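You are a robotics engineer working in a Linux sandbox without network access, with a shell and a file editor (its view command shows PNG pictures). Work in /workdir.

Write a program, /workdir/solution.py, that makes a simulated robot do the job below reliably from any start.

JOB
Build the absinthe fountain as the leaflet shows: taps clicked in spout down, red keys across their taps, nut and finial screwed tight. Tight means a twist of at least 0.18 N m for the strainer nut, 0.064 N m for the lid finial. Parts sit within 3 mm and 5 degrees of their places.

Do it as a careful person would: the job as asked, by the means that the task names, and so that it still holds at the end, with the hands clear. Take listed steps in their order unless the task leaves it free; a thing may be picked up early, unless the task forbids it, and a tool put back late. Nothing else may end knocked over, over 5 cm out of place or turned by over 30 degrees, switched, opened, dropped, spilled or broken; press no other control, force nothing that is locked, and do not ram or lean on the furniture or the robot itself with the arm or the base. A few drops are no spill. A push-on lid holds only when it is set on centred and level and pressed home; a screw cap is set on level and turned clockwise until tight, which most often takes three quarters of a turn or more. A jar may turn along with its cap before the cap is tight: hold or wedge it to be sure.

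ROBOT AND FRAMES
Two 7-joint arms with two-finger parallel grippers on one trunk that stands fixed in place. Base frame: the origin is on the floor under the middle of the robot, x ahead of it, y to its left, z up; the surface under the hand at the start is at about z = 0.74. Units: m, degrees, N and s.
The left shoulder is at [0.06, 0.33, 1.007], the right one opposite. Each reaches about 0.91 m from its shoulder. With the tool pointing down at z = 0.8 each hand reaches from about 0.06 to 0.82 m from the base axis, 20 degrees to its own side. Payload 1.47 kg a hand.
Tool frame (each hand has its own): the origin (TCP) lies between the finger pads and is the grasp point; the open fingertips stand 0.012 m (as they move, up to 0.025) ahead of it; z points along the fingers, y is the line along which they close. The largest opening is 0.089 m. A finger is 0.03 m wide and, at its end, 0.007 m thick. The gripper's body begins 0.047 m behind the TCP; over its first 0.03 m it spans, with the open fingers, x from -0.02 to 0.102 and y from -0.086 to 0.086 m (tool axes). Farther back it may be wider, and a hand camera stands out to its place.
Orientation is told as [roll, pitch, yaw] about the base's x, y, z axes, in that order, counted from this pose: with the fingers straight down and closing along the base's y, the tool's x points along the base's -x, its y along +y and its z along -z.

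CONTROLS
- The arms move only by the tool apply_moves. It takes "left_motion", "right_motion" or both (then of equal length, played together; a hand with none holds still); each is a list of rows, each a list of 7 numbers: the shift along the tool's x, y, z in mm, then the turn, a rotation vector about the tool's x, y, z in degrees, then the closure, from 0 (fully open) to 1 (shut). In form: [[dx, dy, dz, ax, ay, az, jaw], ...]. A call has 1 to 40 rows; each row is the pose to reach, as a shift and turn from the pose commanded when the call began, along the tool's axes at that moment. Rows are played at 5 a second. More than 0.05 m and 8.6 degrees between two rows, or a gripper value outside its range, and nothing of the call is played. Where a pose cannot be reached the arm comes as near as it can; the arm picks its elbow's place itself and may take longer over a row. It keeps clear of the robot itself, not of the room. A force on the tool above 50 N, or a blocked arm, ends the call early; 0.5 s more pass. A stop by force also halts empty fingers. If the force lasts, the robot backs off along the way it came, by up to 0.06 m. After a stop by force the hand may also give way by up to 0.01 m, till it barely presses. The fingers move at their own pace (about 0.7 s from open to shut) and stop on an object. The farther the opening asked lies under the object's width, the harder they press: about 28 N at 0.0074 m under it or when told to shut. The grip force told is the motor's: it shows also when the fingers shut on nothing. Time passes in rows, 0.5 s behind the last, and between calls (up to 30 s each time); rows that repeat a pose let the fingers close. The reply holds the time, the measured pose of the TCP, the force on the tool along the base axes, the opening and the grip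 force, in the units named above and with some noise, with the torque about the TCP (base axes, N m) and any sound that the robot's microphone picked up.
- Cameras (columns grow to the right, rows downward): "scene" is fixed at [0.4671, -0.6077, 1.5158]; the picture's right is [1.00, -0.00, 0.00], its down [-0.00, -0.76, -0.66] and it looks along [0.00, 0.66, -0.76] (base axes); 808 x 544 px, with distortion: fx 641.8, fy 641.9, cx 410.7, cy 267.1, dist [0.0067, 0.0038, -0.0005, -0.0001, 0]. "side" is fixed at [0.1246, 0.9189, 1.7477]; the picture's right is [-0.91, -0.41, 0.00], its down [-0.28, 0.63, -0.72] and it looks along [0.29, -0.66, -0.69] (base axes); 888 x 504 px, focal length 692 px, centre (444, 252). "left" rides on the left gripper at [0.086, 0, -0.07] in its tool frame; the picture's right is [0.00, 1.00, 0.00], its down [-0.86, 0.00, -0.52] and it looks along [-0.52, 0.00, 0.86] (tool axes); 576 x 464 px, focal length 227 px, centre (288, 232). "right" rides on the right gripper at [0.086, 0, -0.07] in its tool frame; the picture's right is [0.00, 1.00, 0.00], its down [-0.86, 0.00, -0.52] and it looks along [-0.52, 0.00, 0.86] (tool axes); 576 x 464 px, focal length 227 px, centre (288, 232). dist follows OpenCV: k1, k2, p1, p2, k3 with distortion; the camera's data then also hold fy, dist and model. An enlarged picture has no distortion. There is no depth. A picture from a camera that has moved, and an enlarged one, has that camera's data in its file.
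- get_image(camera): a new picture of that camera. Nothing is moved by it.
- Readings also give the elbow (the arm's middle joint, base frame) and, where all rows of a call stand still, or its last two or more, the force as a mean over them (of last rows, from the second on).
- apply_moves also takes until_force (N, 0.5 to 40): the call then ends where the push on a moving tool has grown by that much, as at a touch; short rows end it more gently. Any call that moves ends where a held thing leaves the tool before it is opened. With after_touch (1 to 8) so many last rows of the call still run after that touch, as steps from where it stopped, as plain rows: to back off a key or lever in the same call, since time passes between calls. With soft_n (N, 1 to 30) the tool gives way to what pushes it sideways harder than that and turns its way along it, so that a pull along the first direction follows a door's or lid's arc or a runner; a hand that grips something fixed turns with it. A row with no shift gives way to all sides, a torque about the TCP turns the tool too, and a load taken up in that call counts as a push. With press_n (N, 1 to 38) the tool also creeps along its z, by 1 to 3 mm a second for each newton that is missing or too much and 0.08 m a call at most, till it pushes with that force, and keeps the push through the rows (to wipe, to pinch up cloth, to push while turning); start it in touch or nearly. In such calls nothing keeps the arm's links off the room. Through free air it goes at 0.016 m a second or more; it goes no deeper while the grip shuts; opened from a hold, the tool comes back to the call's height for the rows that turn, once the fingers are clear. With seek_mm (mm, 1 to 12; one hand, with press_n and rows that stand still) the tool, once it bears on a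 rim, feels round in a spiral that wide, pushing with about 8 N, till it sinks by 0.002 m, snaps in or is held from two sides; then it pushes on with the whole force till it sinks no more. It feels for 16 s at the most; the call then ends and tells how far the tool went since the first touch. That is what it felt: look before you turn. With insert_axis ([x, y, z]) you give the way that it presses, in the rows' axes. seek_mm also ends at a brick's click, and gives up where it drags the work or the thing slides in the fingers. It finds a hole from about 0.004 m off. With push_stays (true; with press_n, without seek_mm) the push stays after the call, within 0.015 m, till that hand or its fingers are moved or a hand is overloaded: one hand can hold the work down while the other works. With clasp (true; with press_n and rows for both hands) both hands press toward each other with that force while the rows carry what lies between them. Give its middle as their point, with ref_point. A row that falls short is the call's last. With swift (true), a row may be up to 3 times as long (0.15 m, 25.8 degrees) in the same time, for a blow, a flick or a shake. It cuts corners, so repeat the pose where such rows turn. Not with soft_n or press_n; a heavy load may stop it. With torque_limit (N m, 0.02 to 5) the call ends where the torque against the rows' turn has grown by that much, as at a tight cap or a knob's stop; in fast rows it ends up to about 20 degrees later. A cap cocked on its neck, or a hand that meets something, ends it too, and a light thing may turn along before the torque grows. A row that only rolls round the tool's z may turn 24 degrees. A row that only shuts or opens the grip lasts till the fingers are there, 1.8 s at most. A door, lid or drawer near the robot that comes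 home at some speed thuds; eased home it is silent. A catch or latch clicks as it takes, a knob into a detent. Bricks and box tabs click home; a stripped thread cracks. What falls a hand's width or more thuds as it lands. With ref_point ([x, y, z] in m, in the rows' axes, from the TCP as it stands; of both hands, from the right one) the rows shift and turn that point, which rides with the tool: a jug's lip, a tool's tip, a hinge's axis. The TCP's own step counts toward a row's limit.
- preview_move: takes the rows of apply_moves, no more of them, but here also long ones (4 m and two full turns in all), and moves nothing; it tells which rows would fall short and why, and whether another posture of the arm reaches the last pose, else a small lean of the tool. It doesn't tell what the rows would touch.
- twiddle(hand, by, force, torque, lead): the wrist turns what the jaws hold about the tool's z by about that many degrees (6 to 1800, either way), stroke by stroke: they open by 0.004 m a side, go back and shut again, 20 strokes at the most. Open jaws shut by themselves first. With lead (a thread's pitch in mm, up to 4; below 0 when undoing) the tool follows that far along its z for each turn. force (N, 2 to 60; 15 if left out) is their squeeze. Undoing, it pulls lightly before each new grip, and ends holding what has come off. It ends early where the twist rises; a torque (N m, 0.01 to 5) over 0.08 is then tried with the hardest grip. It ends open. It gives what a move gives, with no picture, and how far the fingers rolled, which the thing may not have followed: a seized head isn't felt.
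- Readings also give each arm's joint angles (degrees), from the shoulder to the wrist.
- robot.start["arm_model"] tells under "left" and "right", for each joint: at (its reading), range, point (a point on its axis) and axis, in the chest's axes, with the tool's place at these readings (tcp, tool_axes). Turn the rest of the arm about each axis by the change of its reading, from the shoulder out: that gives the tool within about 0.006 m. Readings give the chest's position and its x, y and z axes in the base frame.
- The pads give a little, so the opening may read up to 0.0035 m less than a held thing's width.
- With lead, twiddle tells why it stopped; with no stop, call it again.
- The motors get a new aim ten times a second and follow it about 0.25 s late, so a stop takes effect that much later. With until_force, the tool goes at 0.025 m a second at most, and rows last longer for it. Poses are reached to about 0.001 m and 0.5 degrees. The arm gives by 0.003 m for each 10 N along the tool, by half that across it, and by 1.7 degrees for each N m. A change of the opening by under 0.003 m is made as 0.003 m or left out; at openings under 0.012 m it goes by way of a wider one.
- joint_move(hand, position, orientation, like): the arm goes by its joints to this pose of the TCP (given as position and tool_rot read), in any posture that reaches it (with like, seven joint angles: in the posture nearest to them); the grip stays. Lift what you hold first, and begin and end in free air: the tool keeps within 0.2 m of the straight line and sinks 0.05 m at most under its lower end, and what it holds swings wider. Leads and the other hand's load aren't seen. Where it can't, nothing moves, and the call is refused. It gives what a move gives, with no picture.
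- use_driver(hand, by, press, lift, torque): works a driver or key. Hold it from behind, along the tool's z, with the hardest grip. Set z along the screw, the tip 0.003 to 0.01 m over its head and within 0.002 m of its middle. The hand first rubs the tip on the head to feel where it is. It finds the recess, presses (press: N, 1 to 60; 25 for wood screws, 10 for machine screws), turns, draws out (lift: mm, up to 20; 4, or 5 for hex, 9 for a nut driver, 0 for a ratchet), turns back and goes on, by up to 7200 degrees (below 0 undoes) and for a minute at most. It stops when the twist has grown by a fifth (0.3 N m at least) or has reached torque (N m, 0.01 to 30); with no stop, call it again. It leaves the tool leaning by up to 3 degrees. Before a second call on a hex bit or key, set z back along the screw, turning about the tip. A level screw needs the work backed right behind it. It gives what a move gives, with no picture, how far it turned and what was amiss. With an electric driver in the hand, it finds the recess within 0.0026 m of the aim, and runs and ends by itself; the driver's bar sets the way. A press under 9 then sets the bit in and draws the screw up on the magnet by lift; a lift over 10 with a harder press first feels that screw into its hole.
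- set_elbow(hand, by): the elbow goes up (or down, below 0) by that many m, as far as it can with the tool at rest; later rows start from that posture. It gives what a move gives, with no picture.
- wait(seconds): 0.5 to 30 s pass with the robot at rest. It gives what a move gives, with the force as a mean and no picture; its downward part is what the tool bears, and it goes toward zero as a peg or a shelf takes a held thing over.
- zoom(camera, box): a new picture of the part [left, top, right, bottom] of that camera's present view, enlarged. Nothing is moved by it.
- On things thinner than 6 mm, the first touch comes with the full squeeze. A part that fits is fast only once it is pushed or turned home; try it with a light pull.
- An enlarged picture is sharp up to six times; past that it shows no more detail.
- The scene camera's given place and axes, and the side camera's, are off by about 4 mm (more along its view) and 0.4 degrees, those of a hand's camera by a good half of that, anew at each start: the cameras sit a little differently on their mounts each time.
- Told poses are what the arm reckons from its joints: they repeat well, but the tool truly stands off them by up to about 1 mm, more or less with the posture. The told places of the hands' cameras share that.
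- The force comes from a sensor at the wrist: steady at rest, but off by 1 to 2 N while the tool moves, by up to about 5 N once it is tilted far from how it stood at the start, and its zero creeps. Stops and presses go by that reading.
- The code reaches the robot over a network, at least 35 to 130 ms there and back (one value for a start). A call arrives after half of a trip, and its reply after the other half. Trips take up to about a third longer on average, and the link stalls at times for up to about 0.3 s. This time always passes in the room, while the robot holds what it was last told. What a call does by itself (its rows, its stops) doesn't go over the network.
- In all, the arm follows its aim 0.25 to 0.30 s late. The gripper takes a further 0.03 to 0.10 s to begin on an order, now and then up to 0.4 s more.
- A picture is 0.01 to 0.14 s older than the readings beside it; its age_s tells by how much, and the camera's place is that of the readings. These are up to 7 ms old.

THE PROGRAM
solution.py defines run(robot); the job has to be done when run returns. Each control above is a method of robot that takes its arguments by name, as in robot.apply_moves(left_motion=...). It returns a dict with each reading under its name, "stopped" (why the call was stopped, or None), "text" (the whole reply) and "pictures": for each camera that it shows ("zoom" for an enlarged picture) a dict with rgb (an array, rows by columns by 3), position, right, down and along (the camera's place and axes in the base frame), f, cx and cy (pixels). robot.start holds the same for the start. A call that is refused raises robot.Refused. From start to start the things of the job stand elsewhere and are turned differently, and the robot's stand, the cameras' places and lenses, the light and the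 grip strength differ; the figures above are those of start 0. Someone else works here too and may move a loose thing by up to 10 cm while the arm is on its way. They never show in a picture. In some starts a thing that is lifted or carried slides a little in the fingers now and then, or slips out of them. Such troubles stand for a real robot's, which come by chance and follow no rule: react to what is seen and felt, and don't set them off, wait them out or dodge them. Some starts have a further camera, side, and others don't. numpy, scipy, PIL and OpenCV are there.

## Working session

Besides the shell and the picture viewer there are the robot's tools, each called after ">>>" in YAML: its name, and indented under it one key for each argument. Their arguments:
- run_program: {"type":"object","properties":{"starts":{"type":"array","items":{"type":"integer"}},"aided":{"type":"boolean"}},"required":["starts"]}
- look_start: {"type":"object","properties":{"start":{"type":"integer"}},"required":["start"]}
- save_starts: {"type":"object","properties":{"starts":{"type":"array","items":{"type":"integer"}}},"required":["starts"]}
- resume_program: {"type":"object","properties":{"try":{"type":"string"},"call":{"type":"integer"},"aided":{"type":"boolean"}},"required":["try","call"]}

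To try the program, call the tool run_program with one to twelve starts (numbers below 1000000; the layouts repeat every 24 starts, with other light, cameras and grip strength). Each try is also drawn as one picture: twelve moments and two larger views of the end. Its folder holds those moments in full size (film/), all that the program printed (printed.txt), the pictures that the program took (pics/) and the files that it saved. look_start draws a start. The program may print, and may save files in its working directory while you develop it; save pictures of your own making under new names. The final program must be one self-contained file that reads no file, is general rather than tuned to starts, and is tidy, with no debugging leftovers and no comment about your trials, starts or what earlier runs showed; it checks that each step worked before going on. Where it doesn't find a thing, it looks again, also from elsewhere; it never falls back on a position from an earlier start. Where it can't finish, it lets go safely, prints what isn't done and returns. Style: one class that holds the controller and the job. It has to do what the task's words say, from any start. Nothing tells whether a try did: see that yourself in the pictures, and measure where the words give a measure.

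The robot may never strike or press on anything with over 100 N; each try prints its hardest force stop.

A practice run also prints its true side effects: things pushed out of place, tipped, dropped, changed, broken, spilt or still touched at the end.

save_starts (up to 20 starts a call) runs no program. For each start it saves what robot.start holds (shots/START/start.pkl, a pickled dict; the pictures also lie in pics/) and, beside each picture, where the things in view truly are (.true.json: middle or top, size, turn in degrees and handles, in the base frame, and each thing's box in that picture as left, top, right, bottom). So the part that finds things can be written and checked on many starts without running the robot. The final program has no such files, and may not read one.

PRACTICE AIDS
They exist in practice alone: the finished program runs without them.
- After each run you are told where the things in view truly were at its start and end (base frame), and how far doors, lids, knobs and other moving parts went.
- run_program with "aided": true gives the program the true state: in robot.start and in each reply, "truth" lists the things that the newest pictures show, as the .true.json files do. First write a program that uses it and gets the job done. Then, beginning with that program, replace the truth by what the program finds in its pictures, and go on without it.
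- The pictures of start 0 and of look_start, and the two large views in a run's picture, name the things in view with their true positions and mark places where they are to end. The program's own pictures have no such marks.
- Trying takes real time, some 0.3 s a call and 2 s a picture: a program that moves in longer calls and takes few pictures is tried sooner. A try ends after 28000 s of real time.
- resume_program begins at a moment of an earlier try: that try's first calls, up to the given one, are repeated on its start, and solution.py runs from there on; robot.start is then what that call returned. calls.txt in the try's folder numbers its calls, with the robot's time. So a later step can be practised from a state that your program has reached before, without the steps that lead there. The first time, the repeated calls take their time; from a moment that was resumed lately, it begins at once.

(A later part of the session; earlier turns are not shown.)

```bash
cd /workdir; ls; wc -l src/*; cat src/a_geometry.py src/b_robot.py
```

```text
dev
pics
runs
shots
solution.py
src
start0
tmp
  245 src/a_geometry.py
  121 src/b_robot.py
  100 src/c_parts.py
  145 src/d_vision.py
  202 src/d_wide.py
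  167 src/e_planning.py
  609 src/f_builder.py
 1589 total
"""Builds the absinthe fountain with two arms, guided by the hand cameras and the wrist forces."""
from functools import lru_cache
from itertools import product
from types import SimpleNamespace as Record

import cv2
import numpy as np
from scipy import ndimage
from scipy.optimize import linear_sum_assignment
from scipy.sparse.csgraph import dijkstra
from scipy.spatial import cKDTree
from scipy.spatial.transform import Rotation

MM = 0.001
X, Y, Z = np.eye(3)
TABLE = 0.74


# ---------------------------------------------------------------- poses

def rot(axis, degrees):
    """Rotation matrices about the x (0), y (1) or z (2) axis."""
    a = np.radians(degrees)
    m = np.zeros(np.shape(a) + (3, 3))
    i, j = (axis + 1) % 3, (axis + 2) % 3
    m[..., axis, axis] = 1
    m[..., i, i] = m[..., j, j] = np.cos(a)
    m[..., j, i] = np.sin(a)
    m[..., i, j] = -np.sin(a)
    return m


def pose(position=(0, 0, 0), rotation=np.eye(3)):
    position, rotation = np.asarray(position, float), np.asarray(rotation, float)
    m = np.zeros(np.broadcast_shapes(position.shape[:-1], rotation.shape[:-2]) + (4, 4))
    m[..., :3, :3], m[..., :3, 3], m[..., 3, 3] = rotation, position, 1
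    return m


def shift(x=0.0, y=0.0, z=0.0):
    """A shift given in millimetres."""
    return pose(np.stack(np.broadcast_arrays(x, y, z), -1) * MM)


def turn(axis, degrees):
    return pose(rotation=rot(axis, degrees))


def apply(frame, points):
    return np.asarray(points) @ frame[:3, :3].T + frame[:3, 3]


def unit(vectors):
    return vectors / (np.linalg.norm(vectors, axis=-1, keepdims=True) + 1e-12)


def wrap(degrees):
    return (degrees + 180.0) % 360.0 - 180.0


def heading(vector):
    return np.degrees(np.arctan2(vector[..., 1], vector[..., 0]))


def angle(a, b):
    return np.degrees(np.arccos(np.clip((unit(a) * unit(b)).sum(-1), -1, 1)))


def difference(a, b):
    """Shift (m) and rotation vector (degrees) that lead from pose a to pose b, in a's axes."""
    d = np.linalg.inv(a) @ b
    return d[:3, 3], Rotation.from_matrix(d[:3, :3]).as_rotvec(degrees=True)


def about(point, degrees):
    """A turn about the vertical through a point."""
    return pose(point) @ turn(2, degrees) @ pose(-point)


def between(a, b, step, swing):
    """Poses along the straight way from a to b, at most step (m) and swing (degrees) apart."""
    d, r = difference(a, b)
    n = max(1, int(np.ceil(max(np.linalg.norm(d) / step, np.linalg.norm(r) / swing) - 1e-6)))
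    t = np.arange(1, n + 1)[:, None] / n
    return a @ pose(d * t, Rotation.from_rotvec(r * t, degrees=True).as_matrix())


# ---------------------------------------------------------------- solids: boxes and cone frustums

# "joins" holds the slope of the surface that goes on smoothly at either end, or SHARP where there is an edge.
SOLID = np.dtype([("frame", float, (4, 4)), ("size", float, 3), ("round", bool), ("joins", float, 2), ("colour", "U6")])
SHARP = np.inf


def box(colour, x, y, z):
    """A box between the given limits (mm); a flat one is an outline drawn on a face."""
    limits = np.array([x, y, z], float) * MM
    return np.array([(pose(limits.mean(1)), np.ptp(limits, axis=1) / 2, False, SHARP, colour)], SOLID)


def lathe(colour, *profile):
    """A body of revolution from its (radius, height) profile in mm; gentle bends are not edges."""
    profile = np.array(profile, float) * MM
    steps = np.diff(profile, axis=0)
    slopes = steps[:, 0] / (steps[:, 1] + 1e-12)
    sharp = angle(steps[1:], steps[:-1]) > 30
    joins = np.stack([np.r_[SHARP, np.where(sharp, SHARP, slopes[:-1])], np.r_[np.where(sharp, SHARP, slopes[1:]), SHARP]], 1)
    return np.array([(pose(Z * (a[1] + b[1]) / 2), (a[0], b[0], (b[1] - a[1]) / 2), True, joins[i], colour)
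                     for i, (a, b) in enumerate(zip(profile, profile[1:])) if b[1] > a[1]], SOLID)


def rod(colour, radius, low, high):
    return lathe(colour, (radius, low), (radius, high))


def ring(radius, height):
    """A circle drawn on a face."""
    return np.array([(shift(z=height), (radius * MM, radius * MM, 0), True, (SHARP, 0), "")], SOLID)


def moved(frame, solids):
    solids = solids.copy()
    solids["frame"] = frame @ solids["frame"]
    return solids


def join(*solids):
    return np.concatenate(solids)


NOTHING = np.zeros(0, SOLID)


def opaque(solids):
    return solids[solids["colour"] != "glass"]


def half_sizes(solids):
    """Half the extent of each solid along its own axes."""
    size = solids["size"].copy()
    size[solids["round"], :2] = size[solids["round"], :2].max(1, keepdims=True)
    return size


def lowest(solids):
    """The height of each solid's lowest point."""
    x, y, z = (np.abs(solids["frame"][:, 2, :3]) * half_sizes(solids)).T
    return solids["frame"][:, 2, 3] - np.where(solids["round"], np.hypot(x, y), x + y) - z


def local(solids, points):
    """The points in each solid's own frame: (solids, points, 3)."""
    return (points[None] - solids["frame"][:, None, :3, 3]) @ solids["frame"][:, :3, :3]


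def distance(solids, points):
    """Distance of each point from each solid, below zero inside: (solids, points)."""
    x, y, z = np.moveaxis(local(solids, points), -1, 0)
    a, b, h = solids["size"].T[:, :, None]
    slope = (b - a) / (2 * h + 1e-9)
    radial = (np.hypot(x, y) - (a + b) / 2 - slope * np.clip(z, -h, h)) / np.hypot(1, slope * (np.abs(z) < h))
    u, v = np.abs(x) - a, np.abs(y) - b
    flat = np.where((u > 0) & (v > 0), np.hypot(u, v), np.maximum(u, v))
    u, v = np.where(solids["round"][:, None], radial, flat), np.abs(z) - h
    return np.where((u > 0) & (v > 0), np.hypot(u, v), np.maximum(u, v))


def hidden(solids, eye, points, grow):
    """Which points the solids, grown by that much, hide from the eye."""
    solids = solids[(solids["size"] + grow > 0).all(1) & (solids["size"] > 0).all(1)]
    start = local(solids, points)
    ray = local(solids, eye[None]) - start + 1e-12
    size = solids["size"][:, None] + grow
    limit = np.where(solids["round"][:, None, None] & [True, True, False], 1.0, size)
    low, high = (-limit - start) / ray, (limit - start) / ray
    enter = np.maximum(np.minimum(low, high).max(-1), 0)
    leave = np.minimum(np.maximum(low, high).min(-1), 1)
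    slope = (size[..., 1] - size[..., 0]) / (2 * size[..., 2])
    radius, widening = size[..., :2].mean(-1) + slope * start[..., 2], slope * ray[..., 2]
    a = (ray[..., :2] ** 2).sum(-1) - widening ** 2
    b = (ray[..., :2] * start[..., :2]).sum(-1) - radius * widening
    c = (start[..., :2] ** 2).sum(-1) - radius ** 2
    t = np.stack([enter, leave, np.clip(-b / (np.abs(a) + 1e-12), enter, leave)])
    within = (a * t * t + 2 * b * t + c).min(0) < 0
    return ((enter < leave) & (within | ~solids["round"][:, None])).any(0)


def spaced(length, spacing, least=1):
    """Fractions that divide a length evenly."""
    n = max(least, int(np.ceil(length / spacing)))
    return (np.arange(n) + 0.5) / n


def circle(radius, height, spacing):
    a = 2 * np.pi * spaced(2 * np.pi * radius, spacing, 8)
    return np.stack([radius * np.cos(a), radius * np.sin(a), np.full(len(a), height)], 1)


def surface(solids, spacing=5 * MM):
    """Points on the solids; glass is open at its ends."""
    points = []
    for frame, size, is_round, _, colour in solids[(solids["size"] > 0).all(1)]:
        a, b, h = size
        if is_round:
            levels = np.linspace(0, 1, int(np.hypot(2 * h, b - a) / spacing) + 2)
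            rings = [(a + (b - a) * t, h * (2 * t - 1)) for t in levels]
            rings += [(r, h) for r in np.arange(spacing / 2, b - spacing / 2, spacing) if colour != "glass"]
            own = np.vstack([circle(r, z, spacing) for r, z in rings])
        else:
            axes = [np.linspace(-s, s, int(2 * s / spacing) + 2) for s in size]
            own = np.stack(np.meshgrid(*axes), -1).reshape(-1, 3)
            own = own[(np.abs(own) > size - 1e-9).any(1)]
        points.append(apply(frame, own))
    return np.vstack(points)


def edges(solids, eye, spacing):
    """Points and tangents along the creases and outlines that the solids show to the eye."""
    points, tangents = [np.zeros((0, 3))], [np.zeros((0, 3))]
    for (frame, size, is_round, joins, _), seen in zip(solids, local(solids, eye[None])[:, 0]):
        a, b, h = size
        lines, curves = [], []
        if is_round:
            slope = (b - a) / (2 * h + 1e-12)
            for radius, z, beyond in zip((a, b), (-h, h), joins):
                p = circle(radius, z, spacing)
                outward, upward = p[:, :2] @ seen[:2] / radius - radius, seen[2] - z
                if beyond != SHARP:
                    p = p[((outward > slope * upward) != (outward > beyond * upward)) & (z > 0)]
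                curves.append((p, unit(np.cross(Z, p))))
            graze = (a + slope * (seen[2] + h)) / (np.hypot(*seen[:2]) + 1e-9) if h else 1
            for side in (-1, 1) if abs(graze) < 1 else ():
                out = rot(2, heading(seen) + side * np.degrees(np.arccos(graze)))[:, 0]
                lines.append((out * a - Z * h, out * b + Z * h))
        else:
            corners = np.unique(np.array(list(product((-1, 1), repeat=3))) * size, axis=0)
            lines = [(p, q) for i, p in enumerate(corners) for q in corners[:i] if (p != q).sum() == 1]
        for p, q in lines:
            t = spaced(np.linalg.norm(q - p), spacing)[:, None]
            curves.append((p + (q - p) * t, np.tile(unit(q - p), (len(t), 1))))
        points += [apply(frame, p) for p, _ in curves]
        tangents += [t @ frame[:3, :3].T for _, t in curves]
    points, tangents = np.vstack(points), np.vstack(tangents)
    shown = ~hidden(opaque(solids), eye, points, -0.1 * MM)
    return points[shown], tangents[shown]


# ---------------------------------------------------------------- the robot's body

HANDS = ("left", "right")
OTHER = {"left": "right", "right": "left"}
SIDE = {"left": 1.0, "right": -1.0}
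SHOULDER = {hand: np.array([0.06, 0.33 * SIDE[hand], 1.007]) for hand in HANDS}
UPPER_ARM = np.array([0.0525, 0.0, 0.293])
FOREARM = np.array([-0.0775, 0.0, 0.3425])
WRIST = np.array([-0.076, 0.0, 0.2468])
JOINT_LOW = np.array([-165.0, -105, -165, 38, -165, -80, -168])
JOINT_HIGH = np.array([165.0, 105, 165, 170, 165, 155, 168])
DOWN = np.diag([-1.0, 1.0, -1.0])
FULL_OPENING = 88.7
CAMERA = pose((0.086, 0, -0.07), rot(1, -31.1) @ rot(2, 90))


def mirror(hand):
    return np.array([-SIDE[hand], 1] * 3 + [-SIDE[hand]])


def forward(hand, joints):
    """Tool pose, elbow and wrist of an arm."""
    q = np.asarray(joints, float) * mirror(hand)
    r = rot(2, q[..., 0]) @ rot(1, q[..., 1]) @ rot(2, q[..., 2])
    elbow = SHOULDER[hand] + r @ UPPER_ARM
    r = r @ rot(1, q[..., 3])
    wrist = elbow + r @ FOREARM
    r = r @ rot(2, q[..., 4]) @ rot(1, q[..., 5])
    return pose(wrist + r @ WRIST, r @ rot(2, q[..., 6] + 180)), elbow, wrist


def inverse(hand, tools):
    """Postures that reach the tool poses, two for each value tried for the last joint: (strain, joints)."""
    q7 = np.arange(-165.0, 165.1, 7.5)
    d = np.einsum("nji,nj->ni", tools[:, :3, :3], tools[:, :3, 3] - SHOULDER[hand])
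    d6 = np.einsum("kij,nj->nki", rot(2, q7 + 180), d) - WRIST
    a, b = np.linalg.norm(UPPER_ARM), np.linalg.norm(FOREARM)
    bend = ((d6 ** 2).sum(-1) - a * a - b * b) / (2 * a * b)
    n, k = np.nonzero(np.abs(bend) < 1)
    d6 = d6[n, k]
    q4 = np.degrees(np.arccos(bend[n, k]) + np.arctan2(*UPPER_ARM[::2]) - np.arctan2(*FOREARM[::2]))
    d4 = rot(1, -q4) @ UPPER_ARM + FOREARM
    ratio = d4[:, 2] / np.hypot(d6[:, 0], d6[:, 2])
    keep = np.tile(np.nonzero(np.abs(ratio) < 1)[0], 2)
    sign = np.repeat([1.0, -1.0], len(keep) // 2)
    strain, joints = np.full((len(tools), 2 * len(q7)), np.inf), np.zeros((len(tools), 2 * len(q7), 7))
    n, slot, q7, q4, d4, d6 = n[keep], 2 * k[keep] + (sign < 0), q7[k[keep]], q4[keep], d4[keep], d6[keep]
    q6 = wrap(np.degrees(sign * np.arccos(ratio[keep]) - np.arctan2(d6[:, 0], d6[:, 2])))
    q5 = wrap(180 - heading(np.einsum("nij,nj->ni", rot(1, q6), d6)))
    r = tools[n, :3, :3] @ rot(2, -q7 - 180) @ rot(1, -q6) @ rot(2, -q5) @ rot(1, -q4)
    q1 = heading(r[:, :, 2])
    q2 = np.degrees(np.arccos(np.clip(r[:, 2, 2], -1, 1)))
    q3 = np.degrees(np.arctan2(r[:, 2, 1], -r[:, 2, 0]))
    back = np.abs(q3) > 90
    q = np.stack([wrap(q1 + 180 * back), np.where(back, -q2, q2), wrap(q3 + 180 * back), q4, q5, q6, q7], 1)
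    spare = np.minimum(q - JOINT_LOW, JOINT_HIGH - q)
    effort = 3 * (0.3 - (r @ UPPER_ARM)[:, 2]) + np.abs(q5) / 150 + np.abs(q[:, 2]) / 300
    effort += (np.maximum(30 - spare, 0) ** 2).sum(1) / 900
    strain[n, slot], joints[n, slot] = np.where((spare > 0).all(1), effort, np.inf), q * mirror(hand)
    return strain, joints


def follow(hand, ways):
    """The easiest posture for each way, which is a few tool poses near each other: (strain, joints at each pose)."""
    strain, joints = inverse(hand, ways.reshape(-1, 4, 4))
    strain, joints = strain.reshape(*ways.shape[:2], -1).max(1), joints.reshape(*ways.shape[:2], -1, 7)
    strain[np.ptp(joints[..., 4:], axis=1).max(-1) > 40] = np.inf
    best, each = strain.argmin(1), np.arange(len(ways))
    return strain[each, best], joints[each, :, best]


def arm_balls(tool, elbow, wrist):
    """Centres and radii of balls that cover the forearm and the wrist."""
    t = np.linspace(0, 1, 8)[:, None]
    flange = apply(tool, (0, 0, -0.247))
    centres = np.vstack([elbow + (wrist - elbow) * t, (wrist + flange) / 2])
    return centres, np.r_[np.linspace(0.095, 0.07, 8), 0.065]


def fingertip(opening):
    """How far the fingertips stand ahead of the TCP (mm)."""
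    return np.sqrt(54.7 ** 2 - (opening / 2 - 9) ** 2) - 29.6


def link(a, b, width, depth):
    """A bar of the finger linkage from (y, z) to (y, z)."""
    span = np.subtract(b, a)
    frame = shift(0, *a) @ turn(0, heading(span))
    return moved(frame, box("black", (-depth, depth), (-width, np.linalg.norm(span) + width), (-width, width)))


def pads(opening):
    y, tip = opening / 2, fingertip(opening)
    pad = join(box("black", (-15, 15), (y, y + 2), (tip - 37, tip - 1)),
               box("black", (-16, 16), (y + 2, y + 7), (tip - 38, tip)))
    return join(pad, moved(turn(2, 180), pad))


@lru_cache(None)
def gripper(opening):
    """The hand's solids in the tool frame: first the pads, then the fingers, then the rest."""
    y, tip = opening / 2, fingertip(opening)
    pivot = (y + 11, tip - 46)
    finger = join(box("black", (-9, 9), (y + 7, y + 15), (tip - 46, tip - 9)),
                  link(pivot, (20, -75.6), 6.5, 15), link(pivot, (y + 40, tip - 70), 7, 8),
                  link((y + 40, tip - 70), (35, -90), 7, 7))
    return join(pads(opening), finger, moved(turn(2, 180), finger),
                box("white", (-27, 27), (-53, 53), (-80, -47)), box("white", (-39, 39), (-53, 53), (-155, -80)),
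                rod("white", 45, -260, -155), box("black", (-56, -29), (-20, 20), (-116, -79)),
                moved(CAMERA, join(box("black", (-14, 14), (-14, 14), (-27, -2)))),
                moved(shift(37, 0, -120) @ turn(1, 57), box("black", (-5, 5), (-8, 8), (0, 60))))


def arm_skin(hand, joints, opening):
    """Points on an arm and its hand."""
    tool, elbow, wrist = forward(hand, joints)
    centres, radii = arm_balls(tool, elbow, wrist)
    ball = np.vstack([circle(np.cos(a), np.sin(a), 0.35) for a in np.linspace(-1.4, 1.4, 9)])
    return np.vstack([apply(tool, surface(gripper(opening), 7 * MM)), (centres[:, None] + radii[:, None, None] * ball).reshape(-1, 3)])
```

```bash
cd /workdir; cat src/c_parts.py src/e_planning.py
```

```text
# ---------------------------------------------------------------- the things on the table (mm, upright, origin at the bottom)

def elbow_pipe():
    """The tap's spout: out of the valve, round a bend and down."""
    knots = np.array([(-9, 0), (-18, 0), (-22.2, -0.8), (-25.7, -3.2), (-28, -6.7), (-28.9, -10.8), (-30.1, -18.9)], float)
    pieces = join(*[moved(shift(a[0], 0, a[1]) @ turn(1, heading((b - a)[::-1])), rod("steel", 3, 0, np.linalg.norm(b - a)))
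                    for a, b in zip(knots, knots[1:])])
    pieces["joins"] = 0
    pieces["joins"][-1, 1] = SHARP
    return pieces


SHAPES = {
    "foot": join(lathe("steel", (66.5, 0), (67, 6), (39.5, 21), (19, 34), (19, 40)), rod("steel", 9, 40, 139),
                 box("steel", (-6, 6), (-6, 6), (139, 158)), rod("steel", 3.7, 158, 192.3)),
    "sleeve": join(rod("green", 15.8, 0, 100), *[ring(r, z) for r in (9.5, 10.7) for z in (0, 100)]),
    "hub": join(box("brass", (-26.7, 26.7), (-26.7, 26.7), (0.3, 25.7)), rod("brass", 22, 25.7, 29.8), ring(5, 29.8),
                *[moved(turn(2, a), box("", (26.9, 26.9), (-5.6, 5.6), (8.4, 17.6))) for a in (0, 90, 180, 270)]),
    "tap": join(rod("steel", 9.5, -9, 11), ring(5.7, 11), rod("steel", 4.3, -18.7, -9), elbow_pipe(),
                moved(turn(1, 90), join(rod("steel", 4.5, 8, 39), rod("steel", 9, 39, 43))),
                box("steel", (43, 56), (-4.7, 4.7), (-4, 4))),
    "key": join(lathe("brass", (2.8, 0), (3.9, 2.5), (3.9, 15)), rod("brass", 7.4, 15, 18),
                box("red", (-11.3, 11.3), (-2.8, 2.8), (18, 31.6))),
    "seal": join(rod("black", 21, 0, 8), ring(4.7, 8), ring(4.7, 0)),
    "bowl": join(lathe("glass", (27.3, 0), (40.2, 9), (48, 17.2), (51.3, 25), (52, 31), (52, 85)), ring(49, 85)),
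    "nut": join(rod("brass", 11, 0, 52), rod("brass", 12.8, 52, 68), ring(4.9, 0)),
    "lid": join(lathe("steel", (48, 0), (48, 6), (54, 6), (54, 9), (40, 18), (24, 23.2), (11, 26), (11, 39)),
                rod("steel", 2.7, 39, 50.5)),
    "finial": join(lathe("brass", (11.5, 0), (11.5, 18), (9.7, 23), (6.5, 28), (3.8, 31), (0.7, 33)), ring(4.3, 0)),
    "tap holder": box("black", (-30, 30), (-105, 105), (0, 16)),
    "key holder": box("black", (-20, 20), (-105, 105), (0, 16)),
}

SKINS = {kind: surface(solids, (2 if kind in ("tap", "key") else 3) * MM) for kind, solids in SHAPES.items()}

# How each kind may stand or lie, the usual way first: its turn from upright, and its height (mm) where it sits in a holder.
UPRIGHT = np.eye(4)
RESTS = {
    "foot": [(UPRIGHT, 0)],
    "bowl": [(UPRIGHT, 0)],
    "lid": [(UPRIGHT, 0)],
    "sleeve": [(UPRIGHT, 0), (turn(1, 90), 0)],
    "hub": [(UPRIGHT, 0), (turn(1, 90), 0), (turn(1, 180), 0)],
    "nut": [(turn(1, 88), 0), (UPRIGHT, 0), (turn(1, 180), 0)],
    "key": [(UPRIGHT, 0), (UPRIGHT, 6), (turn(0, 104), 0)],
    "finial": [(turn(1, 100), 0), (UPRIGHT, 0)],
    "tap holder": [(UPRIGHT, 0)],
    "key holder": [(UPRIGHT, 0)],
    "seal": [(UPRIGHT, 0)],
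    "tap": [(turn(0, 90), 0), (turn(0, -90), 0)],
}
COUNT = {"tap": 4, "key": 4}
TAP_SLOTS = shift(-17.5, np.array([-78, -26, 26, 78]), 25)

# The moves that leave a kind looking and fitting the same.
ROUND = turn(2, np.arange(0, 360, 15))
SYMMETRY = {
    "sleeve": np.concatenate([ROUND, shift(z=100) @ turn(0, 180) @ ROUND]),
    "seal": np.concatenate([ROUND, shift(z=8) @ turn(0, 180) @ ROUND]),
    "hub": ROUND[::6], "key": ROUND[::12], "tap": ROUND[:1],
    "foot": ROUND, "bowl": ROUND, "nut": ROUND, "lid": ROUND, "finial": ROUND,
}

# Where the pads may close on each kind: a frame whose y is the closing line, the width there,
# and how far past that point the fingertips should reach (mm).
PINCHES = {
    "foot": [(shift(z=184), 7.4, 12), (shift(z=62), 18, 15)],
    "sleeve": [(shift(z=82), 31.6, 17)],
    "hub": [(shift(z=14), 54, 12)],
    "tap": [(shift(-25, 0, -3) @ turn(2, a), 6, 9) for a in (0, 180)]
    + [(shift(10, 0, -3.85) @ turn(0, 90) @ turn(2, a), 29.7, 8) for a in (0, 180)],
    "key": [(shift(z=26), 5.6, 6), (shift(z=25) @ turn(2, 90), 22.6, 8)],
    "seal": [(shift(z=6.5), 42, 5)],
    "bowl": [(shift(0, 49.3, 76) @ turn(2, a), 5.5, 15) for a in (0, 180)],
    "nut": [(shift(z=60), 25.6, 12), (shift(z=20), 22, 10)],
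    "lid": [(shift(z=33), 22, 6)],
    "finial": [(shift(z=11), 23, 9)],
}


def resting(kind, rest):
    """The pose of a kind that rests with its middle over the origin."""
    turned, height = rest
    points = apply(turned, SKINS[kind])
    low, high = points.min(0), points.max(0)
    return pose((-(low[0] + high[0]) / 2, -(low[1] + high[1]) / 2, height * MM - low[2])) @ turned


def make_thing(kind, at):
    return Record(kind=kind, pose=at, built=False, score=0.0, rivals=[])


def solids_of(*things):
    return join(NOTHING, *[moved(thing.pose, SHAPES[thing.kind]) for thing in things])


def skin_of(*things):
    return np.vstack([np.zeros((0, 3))] + [apply(thing.pose, SKINS[thing.kind]) for thing in things])


# ---------------------------------------------------------------- planning: room, grips and routes

AMPLE = 15 * MM
BACK_OFF = 60.0


def room_for(solids, world):
    """How far the solids stay from the world's points, up to an ample distance."""
    centres, radii = solids["frame"][:, :3, 3], np.linalg.norm(half_sizes(solids), axis=1) + AMPLE
    close = world.query(centres, distance_upper_bound=radii.max())[0] < radii
    if not close.any():
        return AMPLE
    near = np.unique(np.concatenate(world.query_ball_point(centres[close], radii[close], return_sorted=False)))
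    return min(AMPLE, distance(solids[close], world.data[near]).min())


def room(hand, joints, solids, world):
    """How far an arm, with these solids on its tool, stays from the world and the table."""
    tool, elbow, wrist = forward(hand, joints)
    centres, radii = arm_balls(tool, elbow, wrist)
    solids = moved(tool, solids)
    gaps = np.minimum(world.query(centres, distance_upper_bound=0.12)[0], centres[:, 2] - TABLE) - radii
    return min(gaps.min(), lowest(solids).min() - TABLE, room_for(solids, world))


def crowding(gap):
    """The cost of having little room."""
    return np.inf if gap < MM else 2 * (1 - gap / AMPLE) ** 2 + 2 * MM / gap


def cheapest(bounds, evaluate, tries=np.inf):
    """The cheapest of some options; evaluate(i) gives option i or None, and costs no less than bounds[i]."""
    best = None
    for count, i in enumerate(np.argsort(bounds)):
        if count >= tries or not bounds[i] < (best.cost if best else np.inf):
            break
        option = evaluate(i)
        if option and option.cost < (best.cost if best else np.inf):
            best = option
    return best


def struck(points, leaning, offsets, low, high, margin):
    """For each offset (aside, past) of the pads in a leaning frame, whether they meet points that lie low to high mm to a side."""
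    x, y, z = apply(np.linalg.inv(leaning), points).T / MM
    near = (np.abs(y) > low) & (np.abs(y) < high) & (z > -40) & (z < 20) & (np.abs(x) < 32)
    return ((np.abs(x[near] - offsets[:, :1]) < 16 + margin) & (z[near] < offsets[:, 1:] + margin)).any(1)


@lru_cache(None)
def grip_choices(kind):
    """For each pinch and lean of the hand, the grips that the kind's own shape allows, best first."""
    choices = []
    for (frame, width, depth), lean in product(PINCHES[kind], np.arange(-180, 180, 5 if kind == "tap" else 10)):
        leaning = frame @ pose(rotation=DOWN) @ turn(1, lean)
        offsets = np.array(list(product(np.arange(-13, 13.1), np.arange(2, depth + 0.1))))
        if kind != "bowl":
            offsets = offsets[~struck(SKINS[kind], leaning, offsets, width / 2 + 1, width / 2 + 8, 0.4)]
        aside, past = offsets.T
        costs = 4 / np.minimum(15 - np.abs(aside), past) + np.abs(aside) / 20 + (depth - past) / 20
        order = np.argsort(costs)
        tools = leaning @ shift(aside, 0, past - fingertip(width))
        choices.append(Record(leaning=leaning, width=width, offsets=offsets[order], tools=tools[order],
                              grips=[Record(tool=tools[i], width=width, cost=costs[i]) for i in order]))
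    return [choice for choice in choices if choice.grips]


def grips(kind, places, supports):
    """The best grip for each pinch and lean with which the pads clear the table and the supports at all the places."""
    best = []
    for choice in grip_choices(kind):
        tools = np.array(places)[:, None] @ choice.tools
        tips = tools[..., 2, :] @ np.array([(x * MM, 0, fingertip(choice.width) * MM, 1) for x in (-16, 16)]).T
        usable = ((tips.min(-1) > TABLE + 1.3 * MM) & (tools[..., 2, 2] < 0)).all(0)
        for place in places if usable.any() else ():
            usable &= ~struck(supports, place @ choice.leaning, choice.offsets, choice.width / 2 - 1.5, choice.width / 2 + 15, 1.5)
        if usable.any():
            best.append(choice.grips[usable.argmax()])
    return best


def opening_for(grip):
    return min(round(grip.width) + 14, FULL_OPENING)


def stances(hand, chosen, places, leads, world):
    """For each grip that can be used at one of the places, the cheapest way to stand so, by the grip's id.

    The hand must be able to back off along its fingers, and to carry the thing along the leads (shifts in the room).
    """
    tools = places[None] @ np.array([grip.tool for grip in chosen]).reshape(-1, 1, 4, 4)
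    g, p = np.nonzero(tools[..., 2, 2] < -0.1)
    if not len(g):
        return {}
    ways = np.stack([tools[g, p], tools[g, p] @ shift(z=-25), tools[g, p] @ shift(z=-BACK_OFF)]
                    + [pose(lead) @ tools[g, p] for lead in leads], 1)
    strain, joints = follow(hand, ways)
    strain += 0.7 * (1 + ways[:, 0, 2, 2])

    def evaluate(i):
        solids = gripper(opening_for(chosen[g[i]]))
        gaps = []
        for q in joints[i]:
            gaps.append(room(hand, q, solids, world))
            if gaps[-1] < MM:
                return None
        body = room(hand, joints[i, 0], solids[12:], world)
        return Record(cost=strain[i] + crowding(min(gaps)) / 3 + crowding(body - 3 * MM) + crowding(gaps[2] - 4 * MM),
                      hand=hand, grip=chosen[g[i]], index=p[i], joints=joints[i], tool=ways[i, 0])

    found = [cheapest(np.where(g == k, strain, np.inf), evaluate, 8) for k in np.unique(g)]
    return {(hand, id(stance.grip)): stance for stance in found if stance}


def swept(stance):
    """Points on the arm in each posture of a stance."""
    return [arm_skin(stance.hand, joints, opening_for(stance.grip)) for joints in stance.joints]


def pairs(picks, puts):
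    """The plans that use the same hand and grip at both ends."""
    return [Record(pick=pick, put=puts[key], cost=pick.grip.cost + pick.cost + puts[key].cost)
            for key, pick in picks.items() if key in puts]


def route(hand, start, goal, solids, world, random):
    """Postures to pass through, joint by joint, from one posture to another; None if no way is found."""
    ends = forward(hand, np.array([start, goal]))[0]
    spare = np.array([room(hand, q, solids, world) for q in (start, goal)])

    def free(joints):
        away = np.linalg.norm(forward(hand, joints)[0][:3, 3] - ends[:, :3, 3], axis=1)
        return room(hand, joints, solids, world) > min(AMPLE, (spare + 0.1 * away).min()) - 2 * MM

    def passable(a, b):
        count = int(np.abs(b - a) @ (1, 1, 0.7, 0.7, 0.4, 0.4, 0.2) / 1.5) + 1
        return all(free(a + (b - a) * t) for t in random.permutation(spaced(count, 1)))

    if passable(start, goal):
        return [goal]
    blends = start + (goal - start) * np.clip(random.uniform(-0.4, 1.4, (120, 1)), 0, 1)
    tools = forward(hand, blends)[0]
    inward = unit((SHOULDER[hand] - tools[:, :3, 3]) * (1, 1, 0))
    steps = Z + inward * random.uniform(-0.3, 1, (120, 1)) + random.normal(size=(120, 3)) * 0.4
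    strain, joints = inverse(hand, pose(steps * random.uniform(0.02, 0.18, (120, 1))) @ tools)
    strain += np.abs(joints - blends[:, None]).sum(-1) / 30
    nodes = [joints[i, k] for i, k in enumerate(strain.argmin(1)) if strain[i, k] < np.inf]
    nodes = np.array([start, goal] + list(filter(free, nodes)))
    lengths = np.linalg.norm((nodes[:, None] - nodes) * (2, 2, 1.5, 1.5, 1, 1, 0.5), axis=-1) + 20
    checked = set()
    for _ in range(300):
        before = dijkstra(lengths, indices=0, return_predecessors=True)[1]
        if before[1] < 0:
            break
        path = [1]
        while path[0] != 0:
            path.insert(0, before[path[0]])
        for a, b in zip(path, path[1:]):
            if (a, b) not in checked and not passable(nodes[a], nodes[b]):
                lengths[a, b] = lengths[b, a] = 0
                break
            checked.add((a, b))
        else:
            return list(nodes[path[1:]])
    return None
```

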